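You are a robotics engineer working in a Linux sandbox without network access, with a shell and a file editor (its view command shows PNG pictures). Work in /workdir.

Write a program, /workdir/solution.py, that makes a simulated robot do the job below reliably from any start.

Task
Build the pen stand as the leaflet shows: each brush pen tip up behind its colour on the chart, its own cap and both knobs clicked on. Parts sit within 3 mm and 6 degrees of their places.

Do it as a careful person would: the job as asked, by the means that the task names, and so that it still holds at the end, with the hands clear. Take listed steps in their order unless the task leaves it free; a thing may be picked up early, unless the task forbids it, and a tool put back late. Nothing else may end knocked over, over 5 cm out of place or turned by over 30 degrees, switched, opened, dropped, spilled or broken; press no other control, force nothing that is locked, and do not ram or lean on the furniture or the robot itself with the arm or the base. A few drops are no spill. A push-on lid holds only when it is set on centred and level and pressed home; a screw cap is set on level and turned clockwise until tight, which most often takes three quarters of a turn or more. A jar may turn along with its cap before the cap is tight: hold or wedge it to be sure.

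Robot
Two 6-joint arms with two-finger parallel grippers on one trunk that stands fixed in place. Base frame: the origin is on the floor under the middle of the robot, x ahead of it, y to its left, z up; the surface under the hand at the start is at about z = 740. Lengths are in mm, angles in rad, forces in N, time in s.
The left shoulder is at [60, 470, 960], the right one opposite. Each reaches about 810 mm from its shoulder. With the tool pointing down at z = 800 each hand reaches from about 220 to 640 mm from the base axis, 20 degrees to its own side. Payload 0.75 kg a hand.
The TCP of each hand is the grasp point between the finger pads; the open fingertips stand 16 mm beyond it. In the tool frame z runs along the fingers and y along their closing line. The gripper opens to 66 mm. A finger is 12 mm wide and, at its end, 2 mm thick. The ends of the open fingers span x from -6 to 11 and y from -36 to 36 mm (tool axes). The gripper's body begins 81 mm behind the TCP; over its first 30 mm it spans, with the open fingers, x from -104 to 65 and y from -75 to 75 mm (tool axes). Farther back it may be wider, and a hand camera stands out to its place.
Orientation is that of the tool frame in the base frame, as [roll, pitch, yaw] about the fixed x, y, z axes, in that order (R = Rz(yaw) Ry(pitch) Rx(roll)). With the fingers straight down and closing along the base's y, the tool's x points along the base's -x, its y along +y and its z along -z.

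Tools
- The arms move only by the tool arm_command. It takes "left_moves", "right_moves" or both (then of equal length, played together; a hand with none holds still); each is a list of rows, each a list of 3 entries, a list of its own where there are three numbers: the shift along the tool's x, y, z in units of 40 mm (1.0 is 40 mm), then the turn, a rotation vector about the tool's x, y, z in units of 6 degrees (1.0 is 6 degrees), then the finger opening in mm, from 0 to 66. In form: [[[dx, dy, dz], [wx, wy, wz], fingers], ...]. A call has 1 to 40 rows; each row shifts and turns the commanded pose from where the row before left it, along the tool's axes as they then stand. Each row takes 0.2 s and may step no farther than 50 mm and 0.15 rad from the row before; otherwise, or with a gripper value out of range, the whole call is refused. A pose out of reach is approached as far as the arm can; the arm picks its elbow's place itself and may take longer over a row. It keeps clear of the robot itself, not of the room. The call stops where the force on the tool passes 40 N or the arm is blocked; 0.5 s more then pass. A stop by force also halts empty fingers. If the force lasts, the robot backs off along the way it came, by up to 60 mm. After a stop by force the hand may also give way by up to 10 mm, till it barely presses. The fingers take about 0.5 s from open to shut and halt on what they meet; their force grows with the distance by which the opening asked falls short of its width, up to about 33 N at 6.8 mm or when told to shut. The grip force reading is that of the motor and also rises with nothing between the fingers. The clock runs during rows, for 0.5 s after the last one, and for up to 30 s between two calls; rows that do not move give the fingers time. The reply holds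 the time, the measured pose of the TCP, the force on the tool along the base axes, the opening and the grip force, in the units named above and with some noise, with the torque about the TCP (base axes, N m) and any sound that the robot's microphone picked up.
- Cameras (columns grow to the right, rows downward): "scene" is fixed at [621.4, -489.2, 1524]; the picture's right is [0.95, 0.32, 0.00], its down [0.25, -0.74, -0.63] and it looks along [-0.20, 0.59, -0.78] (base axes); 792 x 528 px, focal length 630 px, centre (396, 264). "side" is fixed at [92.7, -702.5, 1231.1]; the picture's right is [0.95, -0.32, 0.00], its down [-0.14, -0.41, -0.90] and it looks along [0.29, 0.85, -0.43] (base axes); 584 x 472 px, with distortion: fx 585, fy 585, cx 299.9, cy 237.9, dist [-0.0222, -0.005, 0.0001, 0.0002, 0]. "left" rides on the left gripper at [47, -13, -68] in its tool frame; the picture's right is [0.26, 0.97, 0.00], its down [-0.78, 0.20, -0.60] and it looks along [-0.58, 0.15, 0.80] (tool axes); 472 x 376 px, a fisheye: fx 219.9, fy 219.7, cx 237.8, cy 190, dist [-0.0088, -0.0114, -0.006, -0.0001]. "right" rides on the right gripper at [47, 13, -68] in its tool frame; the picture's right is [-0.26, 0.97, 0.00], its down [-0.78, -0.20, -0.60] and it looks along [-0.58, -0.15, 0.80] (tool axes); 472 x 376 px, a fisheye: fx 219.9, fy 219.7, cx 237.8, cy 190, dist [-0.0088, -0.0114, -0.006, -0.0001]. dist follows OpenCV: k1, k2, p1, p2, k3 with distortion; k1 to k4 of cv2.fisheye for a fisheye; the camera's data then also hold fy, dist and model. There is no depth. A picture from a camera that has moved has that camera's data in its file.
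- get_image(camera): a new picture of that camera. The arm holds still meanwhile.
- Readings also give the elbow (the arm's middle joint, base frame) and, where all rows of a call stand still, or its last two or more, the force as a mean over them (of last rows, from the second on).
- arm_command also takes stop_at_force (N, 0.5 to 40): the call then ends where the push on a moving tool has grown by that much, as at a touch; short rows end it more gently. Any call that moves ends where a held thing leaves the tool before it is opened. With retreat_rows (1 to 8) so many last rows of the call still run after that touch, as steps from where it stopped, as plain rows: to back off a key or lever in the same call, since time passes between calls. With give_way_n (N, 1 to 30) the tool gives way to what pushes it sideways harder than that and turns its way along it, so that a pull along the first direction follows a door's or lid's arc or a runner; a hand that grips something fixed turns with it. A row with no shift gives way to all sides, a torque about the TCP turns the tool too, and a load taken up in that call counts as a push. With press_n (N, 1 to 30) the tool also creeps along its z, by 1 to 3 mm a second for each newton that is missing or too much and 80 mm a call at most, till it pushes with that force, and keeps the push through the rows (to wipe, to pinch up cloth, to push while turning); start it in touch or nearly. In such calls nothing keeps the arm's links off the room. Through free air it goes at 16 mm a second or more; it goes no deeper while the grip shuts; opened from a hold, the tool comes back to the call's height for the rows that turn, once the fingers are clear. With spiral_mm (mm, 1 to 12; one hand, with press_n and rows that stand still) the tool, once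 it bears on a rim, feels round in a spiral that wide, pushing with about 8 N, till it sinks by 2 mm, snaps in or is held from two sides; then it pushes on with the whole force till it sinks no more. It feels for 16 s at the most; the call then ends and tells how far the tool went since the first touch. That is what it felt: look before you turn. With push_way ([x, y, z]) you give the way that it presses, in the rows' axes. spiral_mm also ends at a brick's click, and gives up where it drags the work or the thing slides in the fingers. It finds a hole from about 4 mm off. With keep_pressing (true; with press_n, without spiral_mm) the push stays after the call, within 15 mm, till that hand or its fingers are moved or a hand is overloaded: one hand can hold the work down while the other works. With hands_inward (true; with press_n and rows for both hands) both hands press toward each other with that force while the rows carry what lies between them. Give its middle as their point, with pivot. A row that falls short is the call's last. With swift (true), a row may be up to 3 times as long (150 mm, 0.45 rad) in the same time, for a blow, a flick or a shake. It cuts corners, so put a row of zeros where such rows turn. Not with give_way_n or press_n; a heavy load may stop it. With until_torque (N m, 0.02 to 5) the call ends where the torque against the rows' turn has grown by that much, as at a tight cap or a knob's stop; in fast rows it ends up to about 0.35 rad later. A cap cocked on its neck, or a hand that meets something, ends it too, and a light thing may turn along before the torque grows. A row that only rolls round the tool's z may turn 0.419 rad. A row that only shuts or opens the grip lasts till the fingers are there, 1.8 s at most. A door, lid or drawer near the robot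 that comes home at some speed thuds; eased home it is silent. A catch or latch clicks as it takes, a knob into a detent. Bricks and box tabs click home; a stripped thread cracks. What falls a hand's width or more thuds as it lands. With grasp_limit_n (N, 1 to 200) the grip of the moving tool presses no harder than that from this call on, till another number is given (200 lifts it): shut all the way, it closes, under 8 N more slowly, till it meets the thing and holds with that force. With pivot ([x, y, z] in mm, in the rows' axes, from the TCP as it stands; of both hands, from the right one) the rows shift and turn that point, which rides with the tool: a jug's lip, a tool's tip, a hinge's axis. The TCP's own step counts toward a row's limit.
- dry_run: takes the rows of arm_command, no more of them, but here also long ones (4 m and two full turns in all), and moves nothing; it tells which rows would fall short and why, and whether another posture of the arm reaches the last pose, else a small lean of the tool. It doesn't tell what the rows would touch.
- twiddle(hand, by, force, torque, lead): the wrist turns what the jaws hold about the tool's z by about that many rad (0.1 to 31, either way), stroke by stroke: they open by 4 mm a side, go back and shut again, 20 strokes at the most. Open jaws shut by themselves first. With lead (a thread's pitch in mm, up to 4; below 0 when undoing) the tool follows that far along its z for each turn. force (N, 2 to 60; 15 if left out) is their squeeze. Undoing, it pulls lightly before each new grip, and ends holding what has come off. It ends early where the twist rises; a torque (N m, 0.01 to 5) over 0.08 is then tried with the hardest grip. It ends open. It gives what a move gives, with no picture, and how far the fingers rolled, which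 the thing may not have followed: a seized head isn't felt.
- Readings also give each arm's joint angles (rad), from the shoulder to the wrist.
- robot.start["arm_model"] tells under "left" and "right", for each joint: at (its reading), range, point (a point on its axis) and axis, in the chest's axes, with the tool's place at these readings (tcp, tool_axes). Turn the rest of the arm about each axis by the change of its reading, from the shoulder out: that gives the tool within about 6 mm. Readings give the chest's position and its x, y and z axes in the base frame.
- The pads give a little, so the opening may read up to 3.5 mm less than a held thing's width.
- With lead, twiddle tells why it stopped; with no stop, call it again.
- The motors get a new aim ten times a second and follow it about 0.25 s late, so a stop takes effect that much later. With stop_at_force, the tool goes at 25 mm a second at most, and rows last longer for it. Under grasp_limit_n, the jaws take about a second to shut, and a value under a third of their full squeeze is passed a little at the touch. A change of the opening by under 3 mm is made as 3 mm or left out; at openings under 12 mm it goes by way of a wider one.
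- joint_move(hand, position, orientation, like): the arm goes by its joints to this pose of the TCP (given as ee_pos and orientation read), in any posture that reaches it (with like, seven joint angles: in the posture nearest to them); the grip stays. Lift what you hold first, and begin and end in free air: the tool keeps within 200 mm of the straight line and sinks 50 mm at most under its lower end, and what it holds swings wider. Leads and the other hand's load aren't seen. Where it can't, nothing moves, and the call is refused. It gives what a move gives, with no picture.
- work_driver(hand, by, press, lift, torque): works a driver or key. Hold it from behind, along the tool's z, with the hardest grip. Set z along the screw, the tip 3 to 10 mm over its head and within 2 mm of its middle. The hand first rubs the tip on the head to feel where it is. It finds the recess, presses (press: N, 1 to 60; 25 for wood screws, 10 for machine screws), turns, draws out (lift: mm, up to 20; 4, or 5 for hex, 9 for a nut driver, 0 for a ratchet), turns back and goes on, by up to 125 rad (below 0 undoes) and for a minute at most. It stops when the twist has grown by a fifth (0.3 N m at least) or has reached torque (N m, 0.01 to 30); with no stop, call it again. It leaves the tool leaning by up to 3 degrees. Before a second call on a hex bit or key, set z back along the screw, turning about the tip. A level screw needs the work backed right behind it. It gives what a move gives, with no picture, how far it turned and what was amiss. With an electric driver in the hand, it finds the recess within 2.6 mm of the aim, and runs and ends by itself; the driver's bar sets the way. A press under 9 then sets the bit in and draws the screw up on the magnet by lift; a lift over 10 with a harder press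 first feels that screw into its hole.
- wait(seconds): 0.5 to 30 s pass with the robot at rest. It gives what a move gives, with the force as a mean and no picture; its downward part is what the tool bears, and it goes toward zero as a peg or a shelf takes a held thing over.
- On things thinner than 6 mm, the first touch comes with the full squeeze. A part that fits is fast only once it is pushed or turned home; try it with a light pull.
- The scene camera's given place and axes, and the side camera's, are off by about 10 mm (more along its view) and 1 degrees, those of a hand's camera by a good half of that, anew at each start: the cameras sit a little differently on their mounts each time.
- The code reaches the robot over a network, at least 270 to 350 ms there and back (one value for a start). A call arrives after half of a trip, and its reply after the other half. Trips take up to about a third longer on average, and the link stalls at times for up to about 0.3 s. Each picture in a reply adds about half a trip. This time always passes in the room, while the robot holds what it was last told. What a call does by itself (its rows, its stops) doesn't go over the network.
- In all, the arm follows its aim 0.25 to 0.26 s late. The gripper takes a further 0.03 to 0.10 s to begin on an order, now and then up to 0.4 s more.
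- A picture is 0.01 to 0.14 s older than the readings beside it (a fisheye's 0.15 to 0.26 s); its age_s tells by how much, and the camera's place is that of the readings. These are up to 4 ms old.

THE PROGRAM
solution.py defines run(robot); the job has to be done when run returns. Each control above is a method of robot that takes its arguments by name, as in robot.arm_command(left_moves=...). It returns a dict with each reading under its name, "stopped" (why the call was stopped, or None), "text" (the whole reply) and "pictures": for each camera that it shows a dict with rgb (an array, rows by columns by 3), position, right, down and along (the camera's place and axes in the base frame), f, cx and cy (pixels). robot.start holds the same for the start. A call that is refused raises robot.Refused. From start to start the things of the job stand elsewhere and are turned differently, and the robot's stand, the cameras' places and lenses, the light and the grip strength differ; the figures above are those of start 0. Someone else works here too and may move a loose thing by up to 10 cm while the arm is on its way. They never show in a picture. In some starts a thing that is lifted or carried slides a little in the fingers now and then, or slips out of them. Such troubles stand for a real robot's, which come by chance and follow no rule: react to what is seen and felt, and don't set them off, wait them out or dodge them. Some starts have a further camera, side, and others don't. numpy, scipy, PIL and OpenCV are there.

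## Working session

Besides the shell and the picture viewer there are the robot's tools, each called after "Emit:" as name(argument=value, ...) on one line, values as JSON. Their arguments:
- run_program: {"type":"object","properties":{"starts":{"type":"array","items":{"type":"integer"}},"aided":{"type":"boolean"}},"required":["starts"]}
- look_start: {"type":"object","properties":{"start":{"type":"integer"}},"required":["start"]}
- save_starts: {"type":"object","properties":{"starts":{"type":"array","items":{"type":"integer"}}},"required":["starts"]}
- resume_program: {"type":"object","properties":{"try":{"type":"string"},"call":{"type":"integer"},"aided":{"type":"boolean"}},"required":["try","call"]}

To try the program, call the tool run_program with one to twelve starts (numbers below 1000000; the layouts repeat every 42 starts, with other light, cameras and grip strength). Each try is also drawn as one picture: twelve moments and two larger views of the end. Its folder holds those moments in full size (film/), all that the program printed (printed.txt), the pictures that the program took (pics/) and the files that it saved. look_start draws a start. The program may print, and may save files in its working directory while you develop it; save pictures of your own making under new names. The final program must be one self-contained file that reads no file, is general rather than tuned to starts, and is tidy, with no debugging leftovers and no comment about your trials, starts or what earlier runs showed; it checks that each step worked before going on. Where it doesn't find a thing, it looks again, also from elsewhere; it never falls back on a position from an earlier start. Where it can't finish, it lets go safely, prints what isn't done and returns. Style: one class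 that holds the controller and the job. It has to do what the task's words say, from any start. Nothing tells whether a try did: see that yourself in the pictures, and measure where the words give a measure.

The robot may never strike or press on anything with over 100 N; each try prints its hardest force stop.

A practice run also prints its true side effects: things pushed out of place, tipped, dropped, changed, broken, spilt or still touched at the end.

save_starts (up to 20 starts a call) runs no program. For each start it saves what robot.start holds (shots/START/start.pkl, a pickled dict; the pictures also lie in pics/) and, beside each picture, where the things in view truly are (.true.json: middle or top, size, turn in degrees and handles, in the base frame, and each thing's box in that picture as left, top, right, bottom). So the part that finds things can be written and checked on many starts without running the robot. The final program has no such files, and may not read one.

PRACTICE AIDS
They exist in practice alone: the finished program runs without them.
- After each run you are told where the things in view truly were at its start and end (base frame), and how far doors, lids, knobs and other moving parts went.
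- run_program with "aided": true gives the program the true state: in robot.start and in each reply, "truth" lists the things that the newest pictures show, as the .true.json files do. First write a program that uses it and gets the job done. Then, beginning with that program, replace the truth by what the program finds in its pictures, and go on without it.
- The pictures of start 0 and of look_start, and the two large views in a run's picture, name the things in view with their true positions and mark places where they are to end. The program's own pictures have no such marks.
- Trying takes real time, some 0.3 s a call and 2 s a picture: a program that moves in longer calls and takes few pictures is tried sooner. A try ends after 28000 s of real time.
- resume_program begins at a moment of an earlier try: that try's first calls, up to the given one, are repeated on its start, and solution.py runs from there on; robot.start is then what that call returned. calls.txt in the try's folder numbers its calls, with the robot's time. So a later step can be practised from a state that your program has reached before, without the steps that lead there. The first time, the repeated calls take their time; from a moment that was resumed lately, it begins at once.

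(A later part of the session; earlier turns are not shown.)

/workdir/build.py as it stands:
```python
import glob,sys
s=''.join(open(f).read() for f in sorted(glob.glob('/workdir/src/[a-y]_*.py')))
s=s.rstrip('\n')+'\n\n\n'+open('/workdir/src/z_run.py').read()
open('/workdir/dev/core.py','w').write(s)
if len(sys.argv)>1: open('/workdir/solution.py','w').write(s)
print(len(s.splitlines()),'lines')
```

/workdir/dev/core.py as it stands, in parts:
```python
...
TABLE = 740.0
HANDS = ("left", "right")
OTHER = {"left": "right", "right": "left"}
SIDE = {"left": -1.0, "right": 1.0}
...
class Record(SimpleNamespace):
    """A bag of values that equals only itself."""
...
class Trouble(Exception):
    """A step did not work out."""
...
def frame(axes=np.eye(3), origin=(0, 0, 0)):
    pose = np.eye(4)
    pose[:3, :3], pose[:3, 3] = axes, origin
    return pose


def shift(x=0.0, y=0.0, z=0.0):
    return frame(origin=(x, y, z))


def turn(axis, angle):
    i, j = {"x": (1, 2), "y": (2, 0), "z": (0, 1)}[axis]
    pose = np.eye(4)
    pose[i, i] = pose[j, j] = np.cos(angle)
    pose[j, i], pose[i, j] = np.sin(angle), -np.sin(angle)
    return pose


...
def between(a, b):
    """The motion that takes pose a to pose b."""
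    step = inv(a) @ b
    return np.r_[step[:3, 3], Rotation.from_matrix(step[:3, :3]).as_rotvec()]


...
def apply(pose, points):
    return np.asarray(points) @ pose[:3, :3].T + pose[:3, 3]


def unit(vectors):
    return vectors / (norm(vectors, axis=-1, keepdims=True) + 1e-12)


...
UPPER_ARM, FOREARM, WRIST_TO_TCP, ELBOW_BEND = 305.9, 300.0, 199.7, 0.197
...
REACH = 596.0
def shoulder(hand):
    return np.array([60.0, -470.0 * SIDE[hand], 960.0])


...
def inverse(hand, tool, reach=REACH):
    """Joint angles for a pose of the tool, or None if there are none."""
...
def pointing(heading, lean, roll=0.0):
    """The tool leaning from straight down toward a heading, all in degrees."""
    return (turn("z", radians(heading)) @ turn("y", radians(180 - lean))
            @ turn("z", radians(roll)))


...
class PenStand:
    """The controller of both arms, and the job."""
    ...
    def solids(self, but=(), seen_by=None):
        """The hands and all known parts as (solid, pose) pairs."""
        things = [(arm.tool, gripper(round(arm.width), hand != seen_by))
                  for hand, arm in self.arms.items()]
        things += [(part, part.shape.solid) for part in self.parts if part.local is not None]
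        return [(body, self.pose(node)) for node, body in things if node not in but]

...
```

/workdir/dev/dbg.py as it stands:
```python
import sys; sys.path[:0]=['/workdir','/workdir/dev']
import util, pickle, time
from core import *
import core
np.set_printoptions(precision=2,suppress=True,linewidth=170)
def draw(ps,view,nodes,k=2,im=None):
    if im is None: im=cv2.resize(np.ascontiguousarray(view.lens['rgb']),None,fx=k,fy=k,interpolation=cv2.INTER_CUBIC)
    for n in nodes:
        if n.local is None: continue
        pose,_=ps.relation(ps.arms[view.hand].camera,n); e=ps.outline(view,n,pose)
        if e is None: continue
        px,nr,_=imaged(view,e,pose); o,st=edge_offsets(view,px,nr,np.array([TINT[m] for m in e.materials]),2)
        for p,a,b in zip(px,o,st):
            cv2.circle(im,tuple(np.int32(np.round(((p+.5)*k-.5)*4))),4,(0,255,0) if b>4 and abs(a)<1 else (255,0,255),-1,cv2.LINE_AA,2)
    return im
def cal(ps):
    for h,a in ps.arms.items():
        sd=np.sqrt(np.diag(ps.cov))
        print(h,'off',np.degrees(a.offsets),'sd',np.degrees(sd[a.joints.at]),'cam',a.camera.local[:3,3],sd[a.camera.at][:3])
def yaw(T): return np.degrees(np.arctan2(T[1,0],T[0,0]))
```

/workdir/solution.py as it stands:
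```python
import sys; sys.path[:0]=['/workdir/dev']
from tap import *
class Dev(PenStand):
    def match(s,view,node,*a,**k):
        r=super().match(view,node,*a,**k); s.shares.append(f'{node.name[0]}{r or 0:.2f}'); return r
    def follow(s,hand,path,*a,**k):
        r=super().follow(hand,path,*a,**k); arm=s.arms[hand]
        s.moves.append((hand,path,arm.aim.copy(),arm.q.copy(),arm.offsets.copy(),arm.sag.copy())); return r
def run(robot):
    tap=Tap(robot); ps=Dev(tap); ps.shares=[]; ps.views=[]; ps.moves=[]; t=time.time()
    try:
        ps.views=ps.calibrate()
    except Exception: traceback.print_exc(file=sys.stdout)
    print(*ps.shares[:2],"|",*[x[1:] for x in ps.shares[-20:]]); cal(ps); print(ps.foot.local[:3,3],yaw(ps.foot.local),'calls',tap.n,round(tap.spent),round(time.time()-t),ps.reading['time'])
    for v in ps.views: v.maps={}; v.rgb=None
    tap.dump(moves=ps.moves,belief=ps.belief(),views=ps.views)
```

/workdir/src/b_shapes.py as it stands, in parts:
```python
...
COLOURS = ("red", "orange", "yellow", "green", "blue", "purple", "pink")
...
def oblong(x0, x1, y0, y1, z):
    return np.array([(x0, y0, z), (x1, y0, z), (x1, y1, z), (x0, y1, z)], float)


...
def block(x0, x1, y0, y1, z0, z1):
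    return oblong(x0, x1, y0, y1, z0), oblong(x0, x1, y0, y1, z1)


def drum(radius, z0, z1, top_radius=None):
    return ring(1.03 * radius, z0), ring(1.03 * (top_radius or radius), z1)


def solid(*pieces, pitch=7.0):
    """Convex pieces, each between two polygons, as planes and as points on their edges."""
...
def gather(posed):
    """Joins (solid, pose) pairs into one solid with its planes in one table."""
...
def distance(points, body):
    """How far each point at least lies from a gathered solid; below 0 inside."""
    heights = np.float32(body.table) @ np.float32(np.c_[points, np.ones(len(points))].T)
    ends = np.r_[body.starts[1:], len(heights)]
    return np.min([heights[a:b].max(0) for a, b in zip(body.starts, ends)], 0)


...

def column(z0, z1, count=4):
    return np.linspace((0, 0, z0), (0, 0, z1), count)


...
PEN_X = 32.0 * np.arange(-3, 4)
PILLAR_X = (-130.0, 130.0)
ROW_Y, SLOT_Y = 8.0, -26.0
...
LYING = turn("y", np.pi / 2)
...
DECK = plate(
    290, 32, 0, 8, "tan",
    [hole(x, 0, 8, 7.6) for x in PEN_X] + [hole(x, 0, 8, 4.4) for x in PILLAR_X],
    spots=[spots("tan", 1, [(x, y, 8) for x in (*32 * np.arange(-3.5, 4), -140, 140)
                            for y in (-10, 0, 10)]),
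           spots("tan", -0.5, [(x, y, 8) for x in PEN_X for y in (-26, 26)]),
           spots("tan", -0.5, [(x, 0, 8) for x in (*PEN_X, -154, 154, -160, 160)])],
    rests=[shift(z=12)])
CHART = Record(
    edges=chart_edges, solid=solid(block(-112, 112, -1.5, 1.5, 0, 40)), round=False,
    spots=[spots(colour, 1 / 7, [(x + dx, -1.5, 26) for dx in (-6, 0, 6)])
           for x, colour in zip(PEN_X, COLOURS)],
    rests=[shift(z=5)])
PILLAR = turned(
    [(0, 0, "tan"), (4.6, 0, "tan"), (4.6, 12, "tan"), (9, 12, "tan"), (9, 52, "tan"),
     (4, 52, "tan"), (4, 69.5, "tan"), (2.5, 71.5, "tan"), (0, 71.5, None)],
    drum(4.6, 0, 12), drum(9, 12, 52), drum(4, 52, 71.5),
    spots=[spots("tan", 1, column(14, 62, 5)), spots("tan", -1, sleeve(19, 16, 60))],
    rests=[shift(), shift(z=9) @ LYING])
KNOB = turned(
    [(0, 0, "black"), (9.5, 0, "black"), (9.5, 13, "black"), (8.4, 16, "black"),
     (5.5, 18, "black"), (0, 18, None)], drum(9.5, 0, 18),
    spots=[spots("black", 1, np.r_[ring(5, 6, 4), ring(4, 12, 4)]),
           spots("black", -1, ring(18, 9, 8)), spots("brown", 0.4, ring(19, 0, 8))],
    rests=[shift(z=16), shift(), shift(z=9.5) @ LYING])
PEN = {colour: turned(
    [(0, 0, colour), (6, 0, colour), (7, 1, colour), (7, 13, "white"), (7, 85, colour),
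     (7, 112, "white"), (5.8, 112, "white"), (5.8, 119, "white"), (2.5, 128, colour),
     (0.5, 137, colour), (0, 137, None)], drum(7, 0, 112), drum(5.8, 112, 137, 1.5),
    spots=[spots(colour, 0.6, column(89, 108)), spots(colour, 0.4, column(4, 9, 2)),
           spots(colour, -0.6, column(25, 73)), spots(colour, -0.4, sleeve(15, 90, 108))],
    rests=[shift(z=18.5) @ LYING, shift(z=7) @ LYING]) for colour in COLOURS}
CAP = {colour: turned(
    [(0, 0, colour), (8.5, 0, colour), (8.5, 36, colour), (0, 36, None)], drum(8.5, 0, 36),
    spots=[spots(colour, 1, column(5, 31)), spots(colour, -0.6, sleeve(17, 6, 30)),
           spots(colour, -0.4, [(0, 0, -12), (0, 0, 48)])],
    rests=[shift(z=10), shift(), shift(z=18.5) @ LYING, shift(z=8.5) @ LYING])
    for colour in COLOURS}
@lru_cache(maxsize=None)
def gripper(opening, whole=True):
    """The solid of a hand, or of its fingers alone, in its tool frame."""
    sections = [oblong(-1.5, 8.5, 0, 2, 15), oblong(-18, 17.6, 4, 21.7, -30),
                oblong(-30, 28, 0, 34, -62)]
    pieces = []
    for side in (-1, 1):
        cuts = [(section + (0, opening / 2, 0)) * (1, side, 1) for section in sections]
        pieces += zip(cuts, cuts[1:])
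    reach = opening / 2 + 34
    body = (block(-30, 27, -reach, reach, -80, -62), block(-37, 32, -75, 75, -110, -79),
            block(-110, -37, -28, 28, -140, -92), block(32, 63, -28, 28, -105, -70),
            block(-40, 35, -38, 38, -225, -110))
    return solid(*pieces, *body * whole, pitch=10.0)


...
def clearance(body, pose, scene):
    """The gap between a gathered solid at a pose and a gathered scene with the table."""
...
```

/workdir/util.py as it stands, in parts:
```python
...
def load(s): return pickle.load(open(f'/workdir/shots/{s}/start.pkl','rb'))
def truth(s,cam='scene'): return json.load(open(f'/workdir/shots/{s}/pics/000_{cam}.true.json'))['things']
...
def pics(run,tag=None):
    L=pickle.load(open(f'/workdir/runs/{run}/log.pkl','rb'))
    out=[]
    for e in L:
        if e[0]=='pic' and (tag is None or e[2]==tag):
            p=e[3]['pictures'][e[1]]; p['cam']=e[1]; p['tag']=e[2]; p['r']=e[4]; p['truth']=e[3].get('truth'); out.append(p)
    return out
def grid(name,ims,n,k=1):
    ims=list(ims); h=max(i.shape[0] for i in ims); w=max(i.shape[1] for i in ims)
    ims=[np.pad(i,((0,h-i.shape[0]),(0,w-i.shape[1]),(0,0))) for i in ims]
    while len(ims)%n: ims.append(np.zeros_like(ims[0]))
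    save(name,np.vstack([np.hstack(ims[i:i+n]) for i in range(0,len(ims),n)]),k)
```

```bash
cd /workdir; python3 - <<'E'
import util,numpy as np
from dev.tap import *
for s in range(0,42):
    T=util.truth(s); 
    def f(n): return ' '.join(f"({t['centre'][0]:.0f},{t['centre'][1]:.0f}{',L' if t['tilt']>45 and 'pen'!=t['name'][-3:] else ''})" for t in T if t['name']==n)
    pens=np.array([t['centre'] for t in T if t['name'].endswith('brush pen')])
    print(s,'F',f('pen stand foot'),int(T[0]['yaw']),'D',f('pen deck'),'C',f('colour chart'),'P',f('pillar'),'K',f('pillar knob')[:10],'pens',pens[:,:2].mean(0).round(), 'cap',f('red brush pen cap'))
E
```

```text
0 F (468,84) -91 D (371,-77) C (559,287) P (360,-270) (529,-232) K (530,-108) pens [311. 271.] cap (272,-7)
1 F (455,17) -92 D (357,-190) C (580,125) P (442,-174) (395,-393) K (507,-259) pens [318. 212.] cap (279,-197)
2 F (478,84) -91 D (380,-149) C (555,265) P (556,73) (574,-270) K (461,-145) pens [330. 257.] cap (294,-107)
3 F (506,37) 88 D (416,-286) C (601,168) P (407,-459) (480,-313) K (533,-327) pens [357.  95.] cap (318,-230)
4 F (469,-38) -86 D (354,-135) C (574,144) P (249,-345) (397,-320) K (452,-249) pens [318. 166.] cap (268,-92)
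5 F (511,113) -87 D (413,-107) C (608,264) P (490,-76) (358,-279) K (540,-183) pens [346. 263.] cap (321,10)
6 F (517,-38) -95 D (411,-131) C (615,169) P (396,-317) (297,-382) K (569,-242) pens [343. 191.] cap (303,-105)
7 F (452,51) -90 D (346,-147) C (547,221) P (613,8) (543,43) K (507,-204) pens [318. 197.] cap (266,-65)
8 F (517,70) -90 D (426,-171) C (599,240) P (269,-290) (432,-351) K (583,-212) pens [367. 184.] cap (317,-100)
9 F (513,-28) -86 D (407,-211) C (622,164) P (651,16) (539,-440,L) K (526,-280) pens [378. 175.] cap (304,-160)
10 F (460,63) -86 D (362,-144) C (595,210) P (599,-59) (606,52) K (554,-138) pens [318. 226.] cap (267,-78)
11 F (562,66) -91 D (460,-192) C (676,141) P (616,-285) (662,-179) K (545,-159) pens [384. 149.] cap (374,-146)
12 F (557,6) -92 D (462,-176) C (650,168) P (648,4) (474,-399) K (555,-244) pens [389. 163.] cap (363,-94)
13 F (514,124) -92 D (392,-77) C (623,330) P (586,1) (740,-174) K (594,-69)  pens [359. 323.] cap (313,-31)
14 F (460,50) -86 D (354,-121) C (587,294) P (586,-296) (620,-235) K (454,-157) pens [303. 212.] cap (258,-114)
15 F (571,70) -91 D (447,-19) C (655,303) P (644,46) (737,-143) K (573,-191) pens [435. 293.] cap (342,-101,L)
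16 F (455,70) -92 D (354,-90) C (568,296) P (332,-311) (413,-303) K (471,-198) pens [307. 242.] cap (240,-87)
17 F (525,25) -90 D (404,-139) C (628,241) P (394,44) (616,-98) K (498,-198) pens [391. 211.] cap (315,-155,L)
18 F (500,39) -90 D (410,-141) C (594,191) P (322,-303) (474,-220) K (532,-158) pens [360. 200.] cap (320,-52)
19 F (565,100) -89 D (470,-129) C (677,214) P (517,-305) (660,-302) K (571,-143) pens [422. 222.] cap (379,-85,L)
20 F (573,-33) -91 D (454,-190) C (664,175) P (681,-94) (531,-219) K (599,-243) pens [413. 110.] cap (386,-171)
21 F (475,-13) -87 D (360,-186) C (602,120) P (450,-194) (574,-159) K (510,-254) pens [296. 112.] cap (258,-161)
22 F (460,82) -89 D (368,-80) C (586,206) P (617,50) (570,-7) K (502,-173) pens [291. 223.] cap (256,-63)
23 F (521,45) -88 D (378,-141) C (670,203) P (721,-278) (314,-355) K (520,-179) pens [377. 262.] cap (290,-112)
24 F (561,92) -94 D (462,-89) C (662,269) P (453,-312) (640,87) K (596,-143) pens [421. 211.] cap (381,-74)
25 F (514,34) -88 D (399,-89) C (619,189) P (533,-340) (477,-250) K (547,-216) pens [329. 219.] cap (301,-59)
26 F (472,34) -94 D (350,-157) C (556,263) P (306,-339) (519,-314) K (474,-174) pens [294. 217.] cap (280,-35)
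27 F (462,62) -89 D (363,-146) C (559,221) P (557,8) (500,-156) K (488,-225) pens [302. 167.] cap (250,-84)
28 F (528,8) -89 D (404,-191) C (607,214) P (682,-211) (430,61) K (491,-228) pens [372. 245.] cap (307,-97)
29 F (465,125) -96 D (361,-59) C (615,267) P (584,6) (595,-162) K (455,-115) pens [306. 301.] cap (274,31)
30 F (475,101) 93 D (382,-62) C (590,292) P (556,7) (624,1) K (550,-168) pens [318. 309.] cap (281,-21)
31 F (515,62) -84 D (407,-139) C (645,228) P (621,25) (519,-270) K (599,-145) pens [345. 169.] cap (317,-129)
32 F (517,131) -85 D (407,-40) C (612,215) P (628,-172) (502,-51) K (486,-132) pens [343. 331.] cap (333,77)
33 F (404,-11) -89 D (320,-161) C (503,156) P (658,-211) (518,-2) K (396,-287) pens [269. 165.] cap (233,-170)
34 F (518,-40) -86 D (415,-264) C (631,143) P (714,-308) (491,-266) K (489,-350) pens [378. 109.] cap (325,-262)
35 F (561,-52) -94 D (441,-197) C (648,102) P (500,-382) (511,-236) K (563,-342) pens [387. 109.] cap (356,-199)
36 F (517,-18) -90 D (408,-237) C (606,108) P (584,-150) (669,-217) K (514,-254) pens [377. 149.] cap (304,-148)
37 F (472,81) -87 D (357,-90) C (570,153) P (413,-143) (496,-94) K (481,-147) pens [297. 248.] cap (275,-111)
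38 F (512,38) -94 D (393,-156) C (607,239) P (610,-316) (369,-343) K (480,-191) pens [368. 192.] cap (313,-82)
39 F (566,120) -88 D (447,-133) C (652,197) P (560,-77) (652,-25) K (567,-180) pens [407. 225.] cap (327,-80,L)
40 F (471,138) -90 D (357,-90) C (559,292) P (349,84) (472,-87) K (512,-169) pens [293. 254.] cap (262,-35)
41 F (468,18) -90 D (371,-123) C (564,178) P (292,-300) (426,-298) K (498,-209) pens [344. 182.] cap (282,-68)
```

```bash
cd /workdir; python3 - <<'E'
import util,cv2,numpy as np
ims=[]
for s in (3,9,12,35,23,1):
    st=util.load(s); P=st['pictures']; p=P.get('side',P['scene']); 
    ims.append(cv2.resize(np.ascontiguousarray(p['rgb']),(560,420)))
util.grid('a',ims,3)
E
```

```text
(no output)
```

View /workdir/v/a.png

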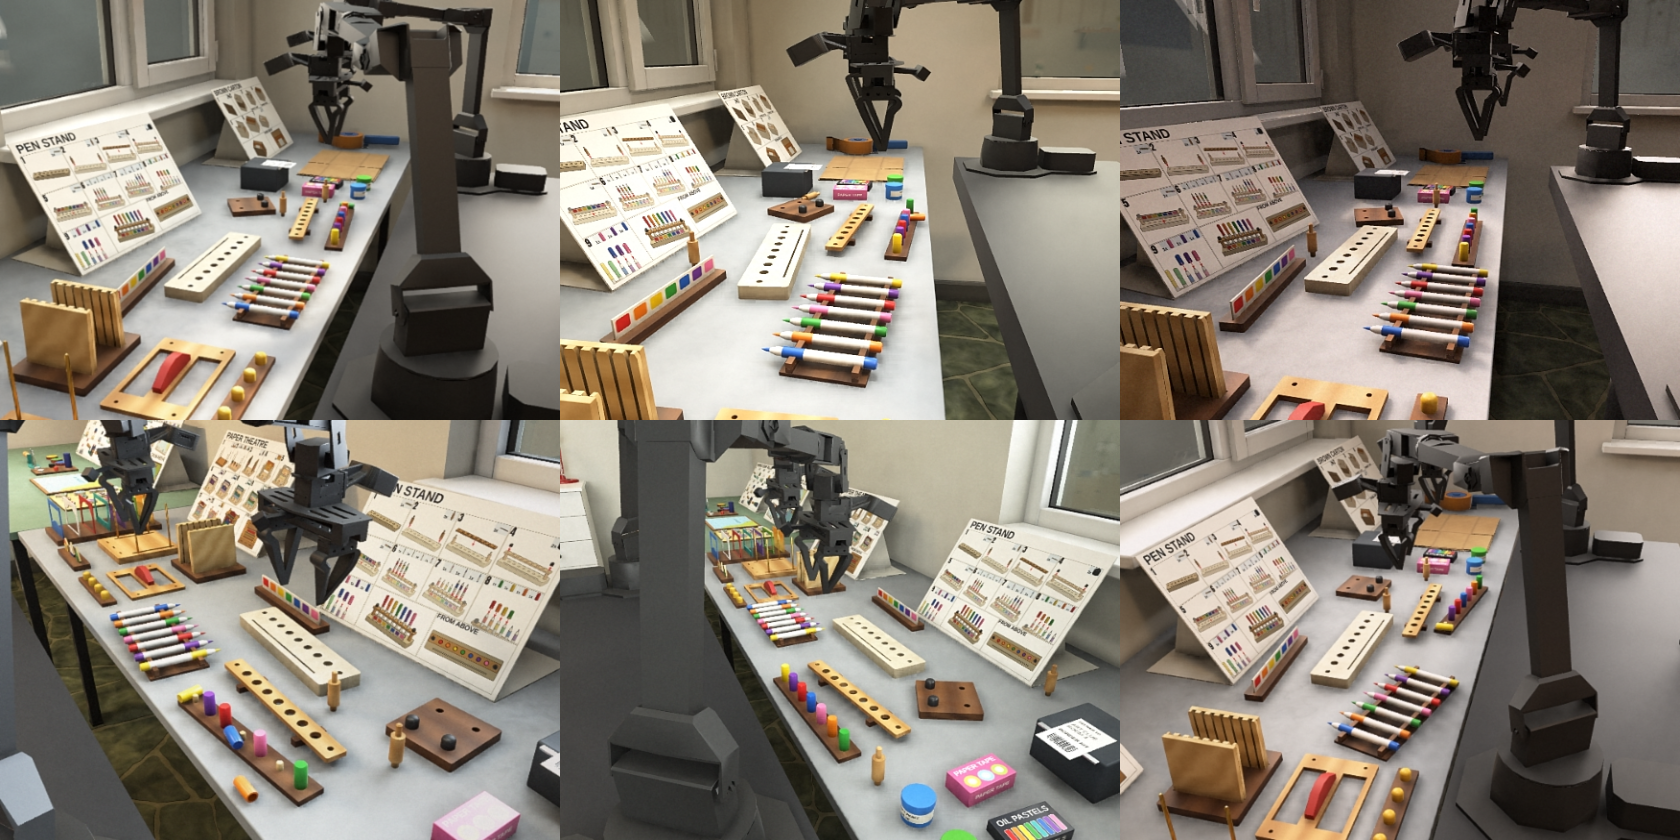

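```bash
cd /workdir; python3 - <<'E'
import util,cv2,numpy as np
P=util.pics('005_start0'); print([(p['tag'],p['cam']) for p in P])
sel=[p for p in P if 'pen' in str(p['tag']) or 'cap' in str(p['tag'])][:6]
util.grid('a',[p['rgb'] for p in sel],3,1.2)
E
```

```text
[('clear', 'scene'), ('clear', 'side'), ('foot', 'left'), ('foot', 'left'), ('foot', 'left'), ('foot', 'left'), ('foot', 'left'), ('foot', 'left'), ('foot', 'left'), ('foot', 'left'), ('foot', 'left'), ('foot', 'left'), ('foot', 'left'), ('foot', 'left'), ('foot', 'left'), ('foot', 'left'), ('foot', 'left'), ('foot', 'left'), ('foot', 'left'), ('foot', 'left'), ('foot', 'left'), ('foot', 'left'), ('foot', 'left'), ('foot', 'left'), ('pen', 'left'), ('pen', 'left'), ('pen', 'left'), ('pen', 'left'), ('chart', 'left'), ('chart', 'left'), ('chart', 'left'), ('chart', 'left'), ('foot', 'right'), ('foot', 'right'), ('foot', 'right'), ('foot', 'right'), ('foot', 'right'), ('foot', 'right'), ('foot', 'right'), ('foot', 'right'), ('foot', 'right'), ('foot', 'right'), ('foot', 'right'), ('foot', 'right'), ('foot', 'right'), ('foot', 'right'), ('foot', 'right'), ('foot', 'right'), ('foot', 'right'), ('foot', 'right'), ('foot', 'right'), ('foot', 'right'), ('foot', 'right'), ('foot', 'right'), ('deck', 'right'), ('deck', 'right'), ('deck', 'right'), ('deck', 'right'), ('knob', 'right'), ('knob', 'right'), ('knob', 'right'), ('knob', 'right'), ('pillar', 'right'), ('pillar', 'right'), ('pillar', 'right'), ('pillar', 'right'), ('cap', 'right'), ('cap', 'right'), ('cap', 'right'), ('cap', 'right'), ('leaflet', 'right'), ('leaflet', 'right')]
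```

View /workdir/v/a.png

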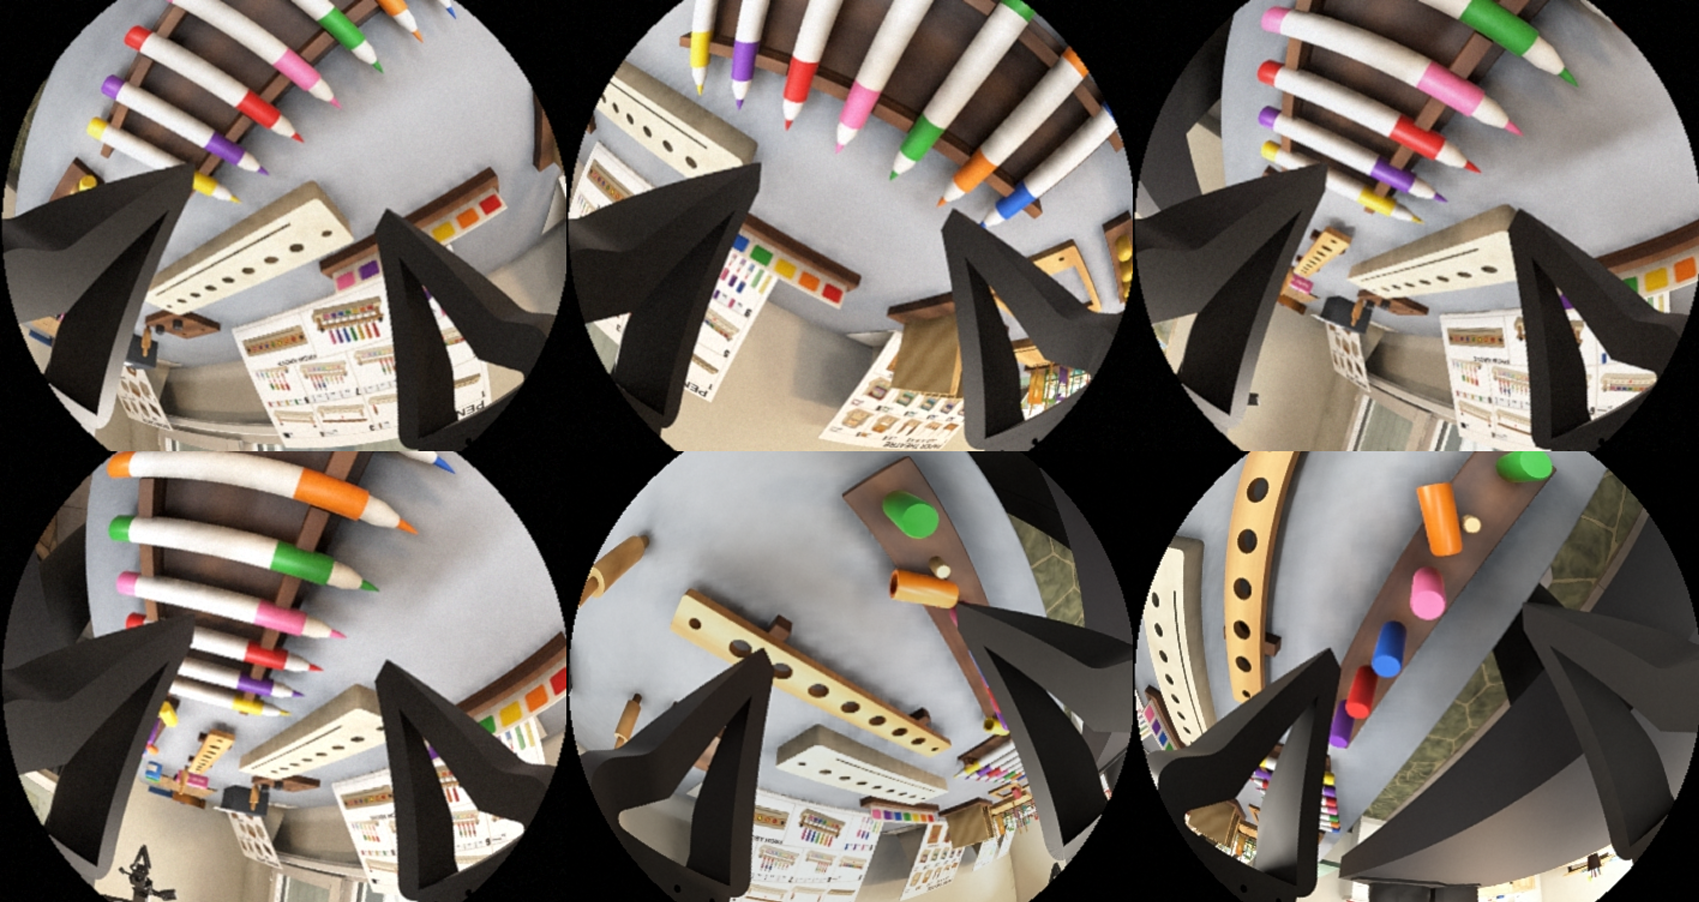

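```bash
cd /workdir; python3 - <<'E'
import re
p='src/b_shapes.py'; s=open(p).read()
s=s.replace('''def column(z0, z1, count=4):''','''def grips(width, places, leans, depths=(4, 10)):
    """Poses of the tool on a part: at places (x, z, cost), leaning from its upright."""
    return [Record(pose=shift(x, 0, z) @ pointing(0, lean, roll) @ shift(-2.5, 0, -depth),
                   width=width, cost=cost + 0.05 * depth + (lean / 75) ** 2 + roll / 400)
            for (x, z, cost), lean, roll, depth in product(places, leans, (0, 180), depths)]


def column(z0, z1, count=4):''')
s=s.replace('''    rests=[shift(z=12)])
CHART''','''    rests=[shift(z=12)], entry=20,
    rack=solid(block(-82, -68, -25, 25, -12, 0), block(68, 82, -25, 25, -12, 0)),
    grips=grips(32, [(x, 4, (x / 70) ** 2) for x in (0, -25, 25, -50, 50, -102, 102)],
                range(-54, 55, 9), (4, 9)))
CHART''')
s=s.replace('''    rests=[shift(z=5)])''','''    rests=[shift(z=5)], entry=6, rack=solid(block(-119, 119, -17, 17, -5, 11)),
    grips=grips(3, [(x, 35, (x / 90) ** 2) for x in (0, -35, 35, -70, 70, -100, 100)],
                range(-48, 49, 8), (9,)))''')
s=s.replace('''    rests=[shift(), shift(z=9) @ LYING])''','''    rests=[shift(), shift(z=9) @ LYING], entry=12, rack=None,
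    grips=grips(18, [(0, 38, 0)], (0, 15, 27, 38, 48, 56, 64, 76, 90)))''')
s=s.replace('''    rests=[shift(z=16), shift(), shift(z=9.5) @ LYING])''','''    rests=[shift(z=16), shift(), shift(z=9.5) @ LYING], entry=12,
    rack=solid(block(-40, 40, -40, 40, -16, 0)),
    grips=grips(19, [(0, 9, 0)], (0, 15, 25, 35, 43, 50), (7, 10)))''')
s=s.replace('''    rests=[shift(z=18.5) @ LYING, shift(z=7) @ LYING]) for colour in COLOURS}''','''    rests=[shift(z=18.5) @ LYING, shift(z=7) @ LYING], entry=60,
    rack=solid(block(12.5, 18.5, -22, 22, 10, 106), block(2, 18.5, -22, 22, 14, 23),
               block(2, 18.5, -22, 22, 93, 102)),
    grips=grips(14, [(0, 33, 0.3), (0, 56, 0), (0, 80, 0.2), (0, 100, 0)],
                (20, 33, 45, 53, 60, 68, 78, 90, 105, 120), (7, 11))) for colour in COLOURS}''')
s=s.replace('''    rests=[shift(z=10), shift(), shift(z=18.5) @ LYING, shift(z=8.5) @ LYING])''','''    rests=[shift(z=10), shift(), shift(z=18.5) @ LYING, shift(z=8.5) @ LYING], entry=25,
    rack=None,
    grips=grips(17, [(0, 24, 0), (0, 30, 0.2)], (0, 15, 27, 38, 48, 56, 64, 76, 90), (6, 10)))''')
s=s.replace('''    for colour in COLOURS}


@lru_cache''','''    for colour in COLOURS}
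PEG = solid(block(-20, 20, -21, 21, 0, 10), drum(5.5, 10, 25))
EASEL = solid((oblong(160, 400, -310, 280, 0), oblong(315, 400, -310, 280, 270)), pitch=15)


@lru_cache''')
open(p,'w').write(s)
E
cat > src/g_plan.py <<'E'
    # ------------------------------------------------------------ planning

    def station(self, shape, pose, entry=0.0, tilts=(0,), aloft=False):
        """A place for a part, with the turns about its axis that leave it as it is."""
        turns = range(0, 360, 15 if shape.round else 180 if shape is DECK else 360)
        return Record(pose=pose, entry=entry, aloft=aloft, holds={},
                      turns=[(turn("z", radians(angle)), tilt) for angle in turns
                             for tilt in tilts])

    def holds(self, station, hand, grip):
        """The ways for a hand to have a grip on a part at a station, the handiest first."""
        if (hand, grip) not in station.holds:
            found = station.holds[hand, grip] = []
            for spin, tilt in station.turns:
                tool = station.pose @ spin @ grip.pose
                if tilt:
                    pivot = frame(station.pose[:3, :3], apply(tool, (0, 0, 10)))
                    tool = pivot @ turn("x", radians(tilt)) @ inv(pivot) @ tool
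                q = inverse(hand, tool) if tool[2, 2] < 0.1 else None
                if q is not None:
                    span = norm(apply(tool, (0, 0, -WRIST_TO_TCP)) - shoulder(hand))
                    cost = (np.exp((span - REACH) / 15) + np.exp((0.3 - q[4]) / 0.15)
                            + np.exp((q[4] - 2.1) / 0.1) + 0.1 * (q[3] ** 2 + q[5] ** 2)
                            + (1 + tool[2, 2]) + tilt ** 2 / 40)
                    found.append(Record(hand=hand, grip=grip, station=station, spin=spin,
                                        tool=tool, q=q, cost=cost, gape=None,
                                        bent=inv(station.pose @ spin) @ tool))
            found.sort(key=lambda hold: hold.cost)
        return station.holds[hand, grip]

    def backed_off(self, hold, way):
        """The tool's pose on its way from a hold: back along its fingers and upward."""
        up = np.array([0, 0, 0.0 if hold.station.aloft else 0.6])
        return shift(*way * unit(up - hold.tool[:3, 2])) @ hold.tool

    def check_room(self, hold, scene):
        """Chooses how wide the fingers open for a hold, and adds what tightness costs."""
        if hold.gape is not None:
            return
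        tools = [hold.tool, self.backed_off(hold, 15), self.backed_off(hold, 45),
                 shift(z=hold.station.entry / 2 + 8) @ hold.tool,
                 shift(z=hold.station.entry + 25) @ hold.tool]
        hold.gape, cost = 0, np.inf
        postures = [inverse(hold.hand, tool, REACH + 4) for tool in tools]
        if all(q is not None and abs(q - hold.q).max() < 1.2 for q in postures):
            body = gather([(gripper(hold.grip.width + 8, fingers=False), np.eye(4))])
            room = min(clearance(body, tool, scene) for tool in tools)
            for gape in (16, 10, 6) if room > 4 else ():
                fingers = gather([(gripper(hold.grip.width + gape, False), np.eye(4))])
                gap = min(clearance(fingers, tool, scene) for tool in tools)
                price = 6 / gape + np.exp((8 - room) / 4) + 1.5 * np.exp(-gap / 1.2)
                if gap > -1 and price < cost:
                    hold.gape, cost = gape, price
        hold.cost += cost

    def best_hold(self, station, hand, grip, scene, limit):
        best = None
        for hold in self.holds(station, hand, grip):
            if hold.cost < limit:
                self.check_room(hold, scene)
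                if hold.cost < limit:
                    best, limit = hold, hold.cost
        return best

    def legs(self, start, end, shape, scene, hands=HANDS, slack=0.0):
        """Pairs of holds, to take a part and to put it, that are within slack of the best."""
        bounds = []
        for hand, grip in product(hands, shape.grips):
            if self.holds(start, hand, grip) and self.holds(end, hand, grip):
                least = [min(hold.cost for hold in self.holds(place, hand, grip))
                         for place in (start, end)]
                bounds.append((grip.cost + sum(least), hand, grip))
        found, limit = [], 25.0
        for bound, hand, grip in sorted(bounds, key=lambda entry: entry[0]):
            take = bound < limit and self.best_hold(start, hand, grip, scene, limit - grip.cost)
            put = take and self.best_hold(end, hand, grip, scene, limit - grip.cost - take.cost)
            if put:
                found.append(Record(take=take, put=put, cost=grip.cost + take.cost + put.cost))
                limit = min(limit, found[-1].cost + slack)
        return sorted(found, key=lambda leg: leg.cost)

    def stopovers(self, part, scene):
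        """Places between the arms where a part can wait for another grip."""
        shape, foot = part.shape, self.pose(self.foot)
        if shape is PILLAR:
            poses = [foot @ shift(x, ROW_Y, -12) for x in PEN_X[1::2]]
            return [self.station(shape, pose, 12) for pose in poses]
        if part in self.pens or not shape.round:
            return []
        spots = np.array(list(product(range(250, 440, 15), range(-210, 150, 15), [TABLE + 4])))
        room = np.minimum(distance(spots, scene), 45)
        worth = room - 0.08 * np.hypot(spots[:, 0] - 250, 1.5 * spots[:, 1])
        stations = []
        while len(stations) < 3 and (room > 24).any():
            spot = spots[np.argmax(np.where(room > 24, worth, -np.inf))]
            stations.append(self.station(shape, shift(*spot[:2], TABLE)))
            room[norm(spots - spot, axis=1) < 70] = 0
        return stations

    def handover(self, part, start, goal, scene, hands):
        """The best two legs that pass a part from hand to hand in the air, or None."""
        best, least = None, np.inf
        for giver, heading, slope in product(hands, (60, 90, 120), (0, 35)):
            pose = (shift(330, 40 * SIDE[giver], 970) @ turn("z", radians(heading * SIDE[giver]))
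                    @ turn("y", radians(90 - slope)) @ shift(z=-68))
            aloft = self.station(part.shape, pose, aloft=True)
            pairs = product(self.legs(start, aloft, part.shape, scene, [giver], 1.5),
                            self.legs(aloft, goal, part.shape, scene, [OTHER[giver]], 1.5))
            for first, second in sorted(pairs, key=lambda pair: pair[0].cost + pair[1].cost):
                if first.cost + second.cost < least:
                    giving = gather([(gripper(first.put.grip.width + 16), first.put.tool)])
                    taking = gather([(gripper(second.take.grip.width + 16), np.eye(4))])
                    gap = min(clearance(taking, self.backed_off(second.take, way), giving)
                              for way in (0, 40))
                    cost = first.cost + second.cost + np.exp((25 - gap) / 6)
                    if gap > 15 and cost < least:
                        best, least = [first, second], cost
        return best

    def plan(self, part, start, goal, hands=HANDS):
        """The legs that take a part from one station to another."""
        tools = [arm.tool for arm in self.arms.values()]
        scene = gather(self.solids(but=[part, *tools]) + self.furniture)
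        plans = [[leg] for leg in self.legs(start, goal, part.shape, scene, hands)[:1]]

        def cost(legs):
            return sum(leg.cost + 2 for leg in legs)

        if not plans or cost(plans[0]) > 12:
            for stop in self.stopovers(part, scene):
                plans += [[first, second]
                          for first in self.legs(start, stop, part.shape, scene, hands)[:1]
                          for second in self.legs(stop, goal, part.shape, scene)[:1]]
            if part in self.pens:
                plans.append(self.handover(part, start, goal, scene, hands))
        if not any(plans):
            raise Trouble(f"no grip takes the {part.name} to its place")
        return min(filter(None, plans), key=cost)

E
python3 - <<'E'
p='/workdir/src/b_shapes.py'; s=open(p).read()
s=s.replace('''def gripper(opening, whole=True):
    """The solid of a hand, or of its fingers alone, in its tool frame."""''','''def gripper(opening, whole=True, fingers=True):
    """The solid of a hand in its tool frame, with or without its body and its fingers."""''')
s=s.replace("return solid(*pieces, *body * whole, pitch=10.0)","return solid(*pieces * fingers, *body * whole, pitch=10.0 if whole else 4.0)")
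open(p,'w').write(s)
E
cat > dev/plantest.py <<'E'
import sys; sys.path[:0]=['/workdir/dev']
from tap import *
class R: pass
def scene(s):
    r=R(); r.start=util.load(s); ps=PenStand(r); T=util.truth(s); rng=np.random.default_rng(s)
    def get(n): return [t for t in T if t['name']==n]
    def up(t,h): return shift(*t['centre'])@turn('z',radians(t['yaw']))@shift(z=h)
    ps.foot.local=up(T[0],12); ps.deck.local=up(get('pen deck')[0],-4); ps.chart.local=up(get('colour chart')[0],-20)
    F=[(EASEL,shift(*ps.foot.local[:2,3],TABLE)),(DECK.rack,ps.deck.local),(CHART.rack,ps.chart.local)]
    for p,t in zip(ps.pillars,sorted(get('pillar'),key=lambda t:-t['centre'][1])): p.local=up(t,-35.75) if t['tilt']<45 else up(t,0)@LYING@shift(z=-35)
    for p,t in zip(ps.knobs,get('pillar knob')): p.local=up(t,-9); F.append((KNOB.rack,p.local))
    for p,c in zip(ps.pens,COLOURS):
        t=get(c+' brush pen')[0]; p.local=shift(*t['centre'][:2],758.5)@turn('z',radians(t['yaw']+90))@LYING@shift(z=-68.5); F.append((PEN[c].rack,p.local))
    t=get('red brush pen cap')[0]; c0=np.array(t['centre'][:2])
    for p,k in zip(ps.caps,(0,-3,2,-4,-1,1,-2)):
        site=shift(c0[0],c0[1]+40*k,TABLE); F.append((PEG,site)); p.local=site@shift(z=10)
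        if rng.random()<.25: p.local=site@turn('z',rng.uniform(0,6.28))@shift(0,15,18.5)@LYING@shift(z=-18)
    ps.furniture=F; return ps
if __name__=='__main__':
  for s in map(int,sys.argv[1:]):
    ps=scene(s); f=ps.foot.local; t0=time.time(); out=[]
    xs=sorted(PILLAR_X,key=lambda x:-apply(f,(x,0,0))[1])
    jobs=[(p,f@shift(x,ROW_Y,-12)) for p,x in zip(ps.pillars,xs)]+[(ps.deck,f@shift(0,ROW_Y,40))]+[(p,f@shift(x,ROW_Y,48)) for p,x in zip(ps.knobs,xs)]
    jobs+=[(ps.chart,f@shift(0,SLOT_Y,0)@turn('x',radians(4))@shift(z=-5))]+[(p,f@shift(x,ROW_Y,-12)) for p,x in zip(ps.pens,PEN_X)]+[(p,f@shift(x,ROW_Y,100)) for p,x in zip(ps.caps,PEN_X)]
    for p,g in jobs:
        try:
            L=ps.plan(p,ps.station(p.shape,p.local,12,tilts=(0,-4,4,-8,8,-13,13) if p is ps.chart else (0,)),ps.station(p.shape,g,p.shape.entry))
            d=''.join(l.take.hand[0].upper()+f"{np.degrees(np.arccos(-l.take.grip.pose[2,2])):.0f}" for l in L)+f":{sum(l.cost for l in L):.0f}"
            if not p.shape.round: d+=f"x{L[0].take.grip.pose[0,3]:.0f}t{np.degrees(norm(between(L[0].take.bent,L[0].take.grip.pose)[3:])):.0f}g{L[0].put.gape}"
        except Trouble: d='XXX'
        out.append(('|' if p in(ps.deck,ps.knobs[0],ps.chart,ps.pens[0],ps.caps[0]) else '')+('~' if p not in ps.pens and abs(p.local[2,2])<.5 else '')+d); p.local=g
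    print(s,round(time.time()-t0),*out,flush=True)
E
python3 build.py; export OMP_NUM_THREADS=1; (timeout 500 python3 dev/plantest.py 0 3 19 > /tmp/p1 2>&1 &  timeout 500 python3 dev/plantest.py 13 35 9 > /tmp/p2 2>&1; wait); cat /tmp/p1 /tmp/p2
```

```text
1312 lines
0 62 R27L15:3 R15:2 |L18:2x-24t0g16 |R15L0:3 R15:2 |L0:2x2t0g10 |L60:4 L53:3 L68:5 L53:3 L53:3 L78:5 L53:4 |L0:1 L15:2 ~L56:5 L27:2 L15:1 L15:2 R15:2
3 70 R15L27:3 R0:1 |R27:2x29t0g16 |R0L0:3 R0:2 |XXX |L78:4 L60:5 L68:6 L78:5 L78:5 L68:6 L68:4 |~R56:4 R27:2 L27:2 ~R64:6 R38:4 ~R76:6 ~R38L15:6
19 51 R38L27:5 R27:2 |L36:4x-53t0g16 |R15L0:3 R35:3 |L8:8x-69t13g10 |L78:4 L78:5 L78:4 L90:5 L68:4 L78:4 L90:6 |L27:2 R0L15:3 L15:2 ~R64:6 L27:3 L38:3 R38:3
13 54 L38:3 XXX |L18:2x-24t0g16 |R25L0:4 R25:3 |L0:2x-32t0g10 |L78:4 L53:3 L78:4 L53:3 L53:3 L78:4 L78:4 |L0:1 L27:2 L0:1 L38:3 ~R64:6 L15:2 ~R64:5
35 73 R38L38:5 R0:1 |R27:2x29t0g16 |R50:8 R0:2 |L24:10x-101t13g6 |L78:4 L60:4 R78:5 L68:5 L105R20:7 R78:5 R90:6 |R48:4 R38:3 R38:3 R27:2 ~R56:5 R15:2 R15:2
9 87 XXX ~R56:5 |R27:2x29t0g16 |R43:5 R0:2 |L8:5x-69t8g10 |L68:5 L53:3 L68:5 L60:4 L60:5 R90:6 L105R20:6 |L27:2 R38:3 L27:2 R27:2 R15:2 R15:2 R15:2
```

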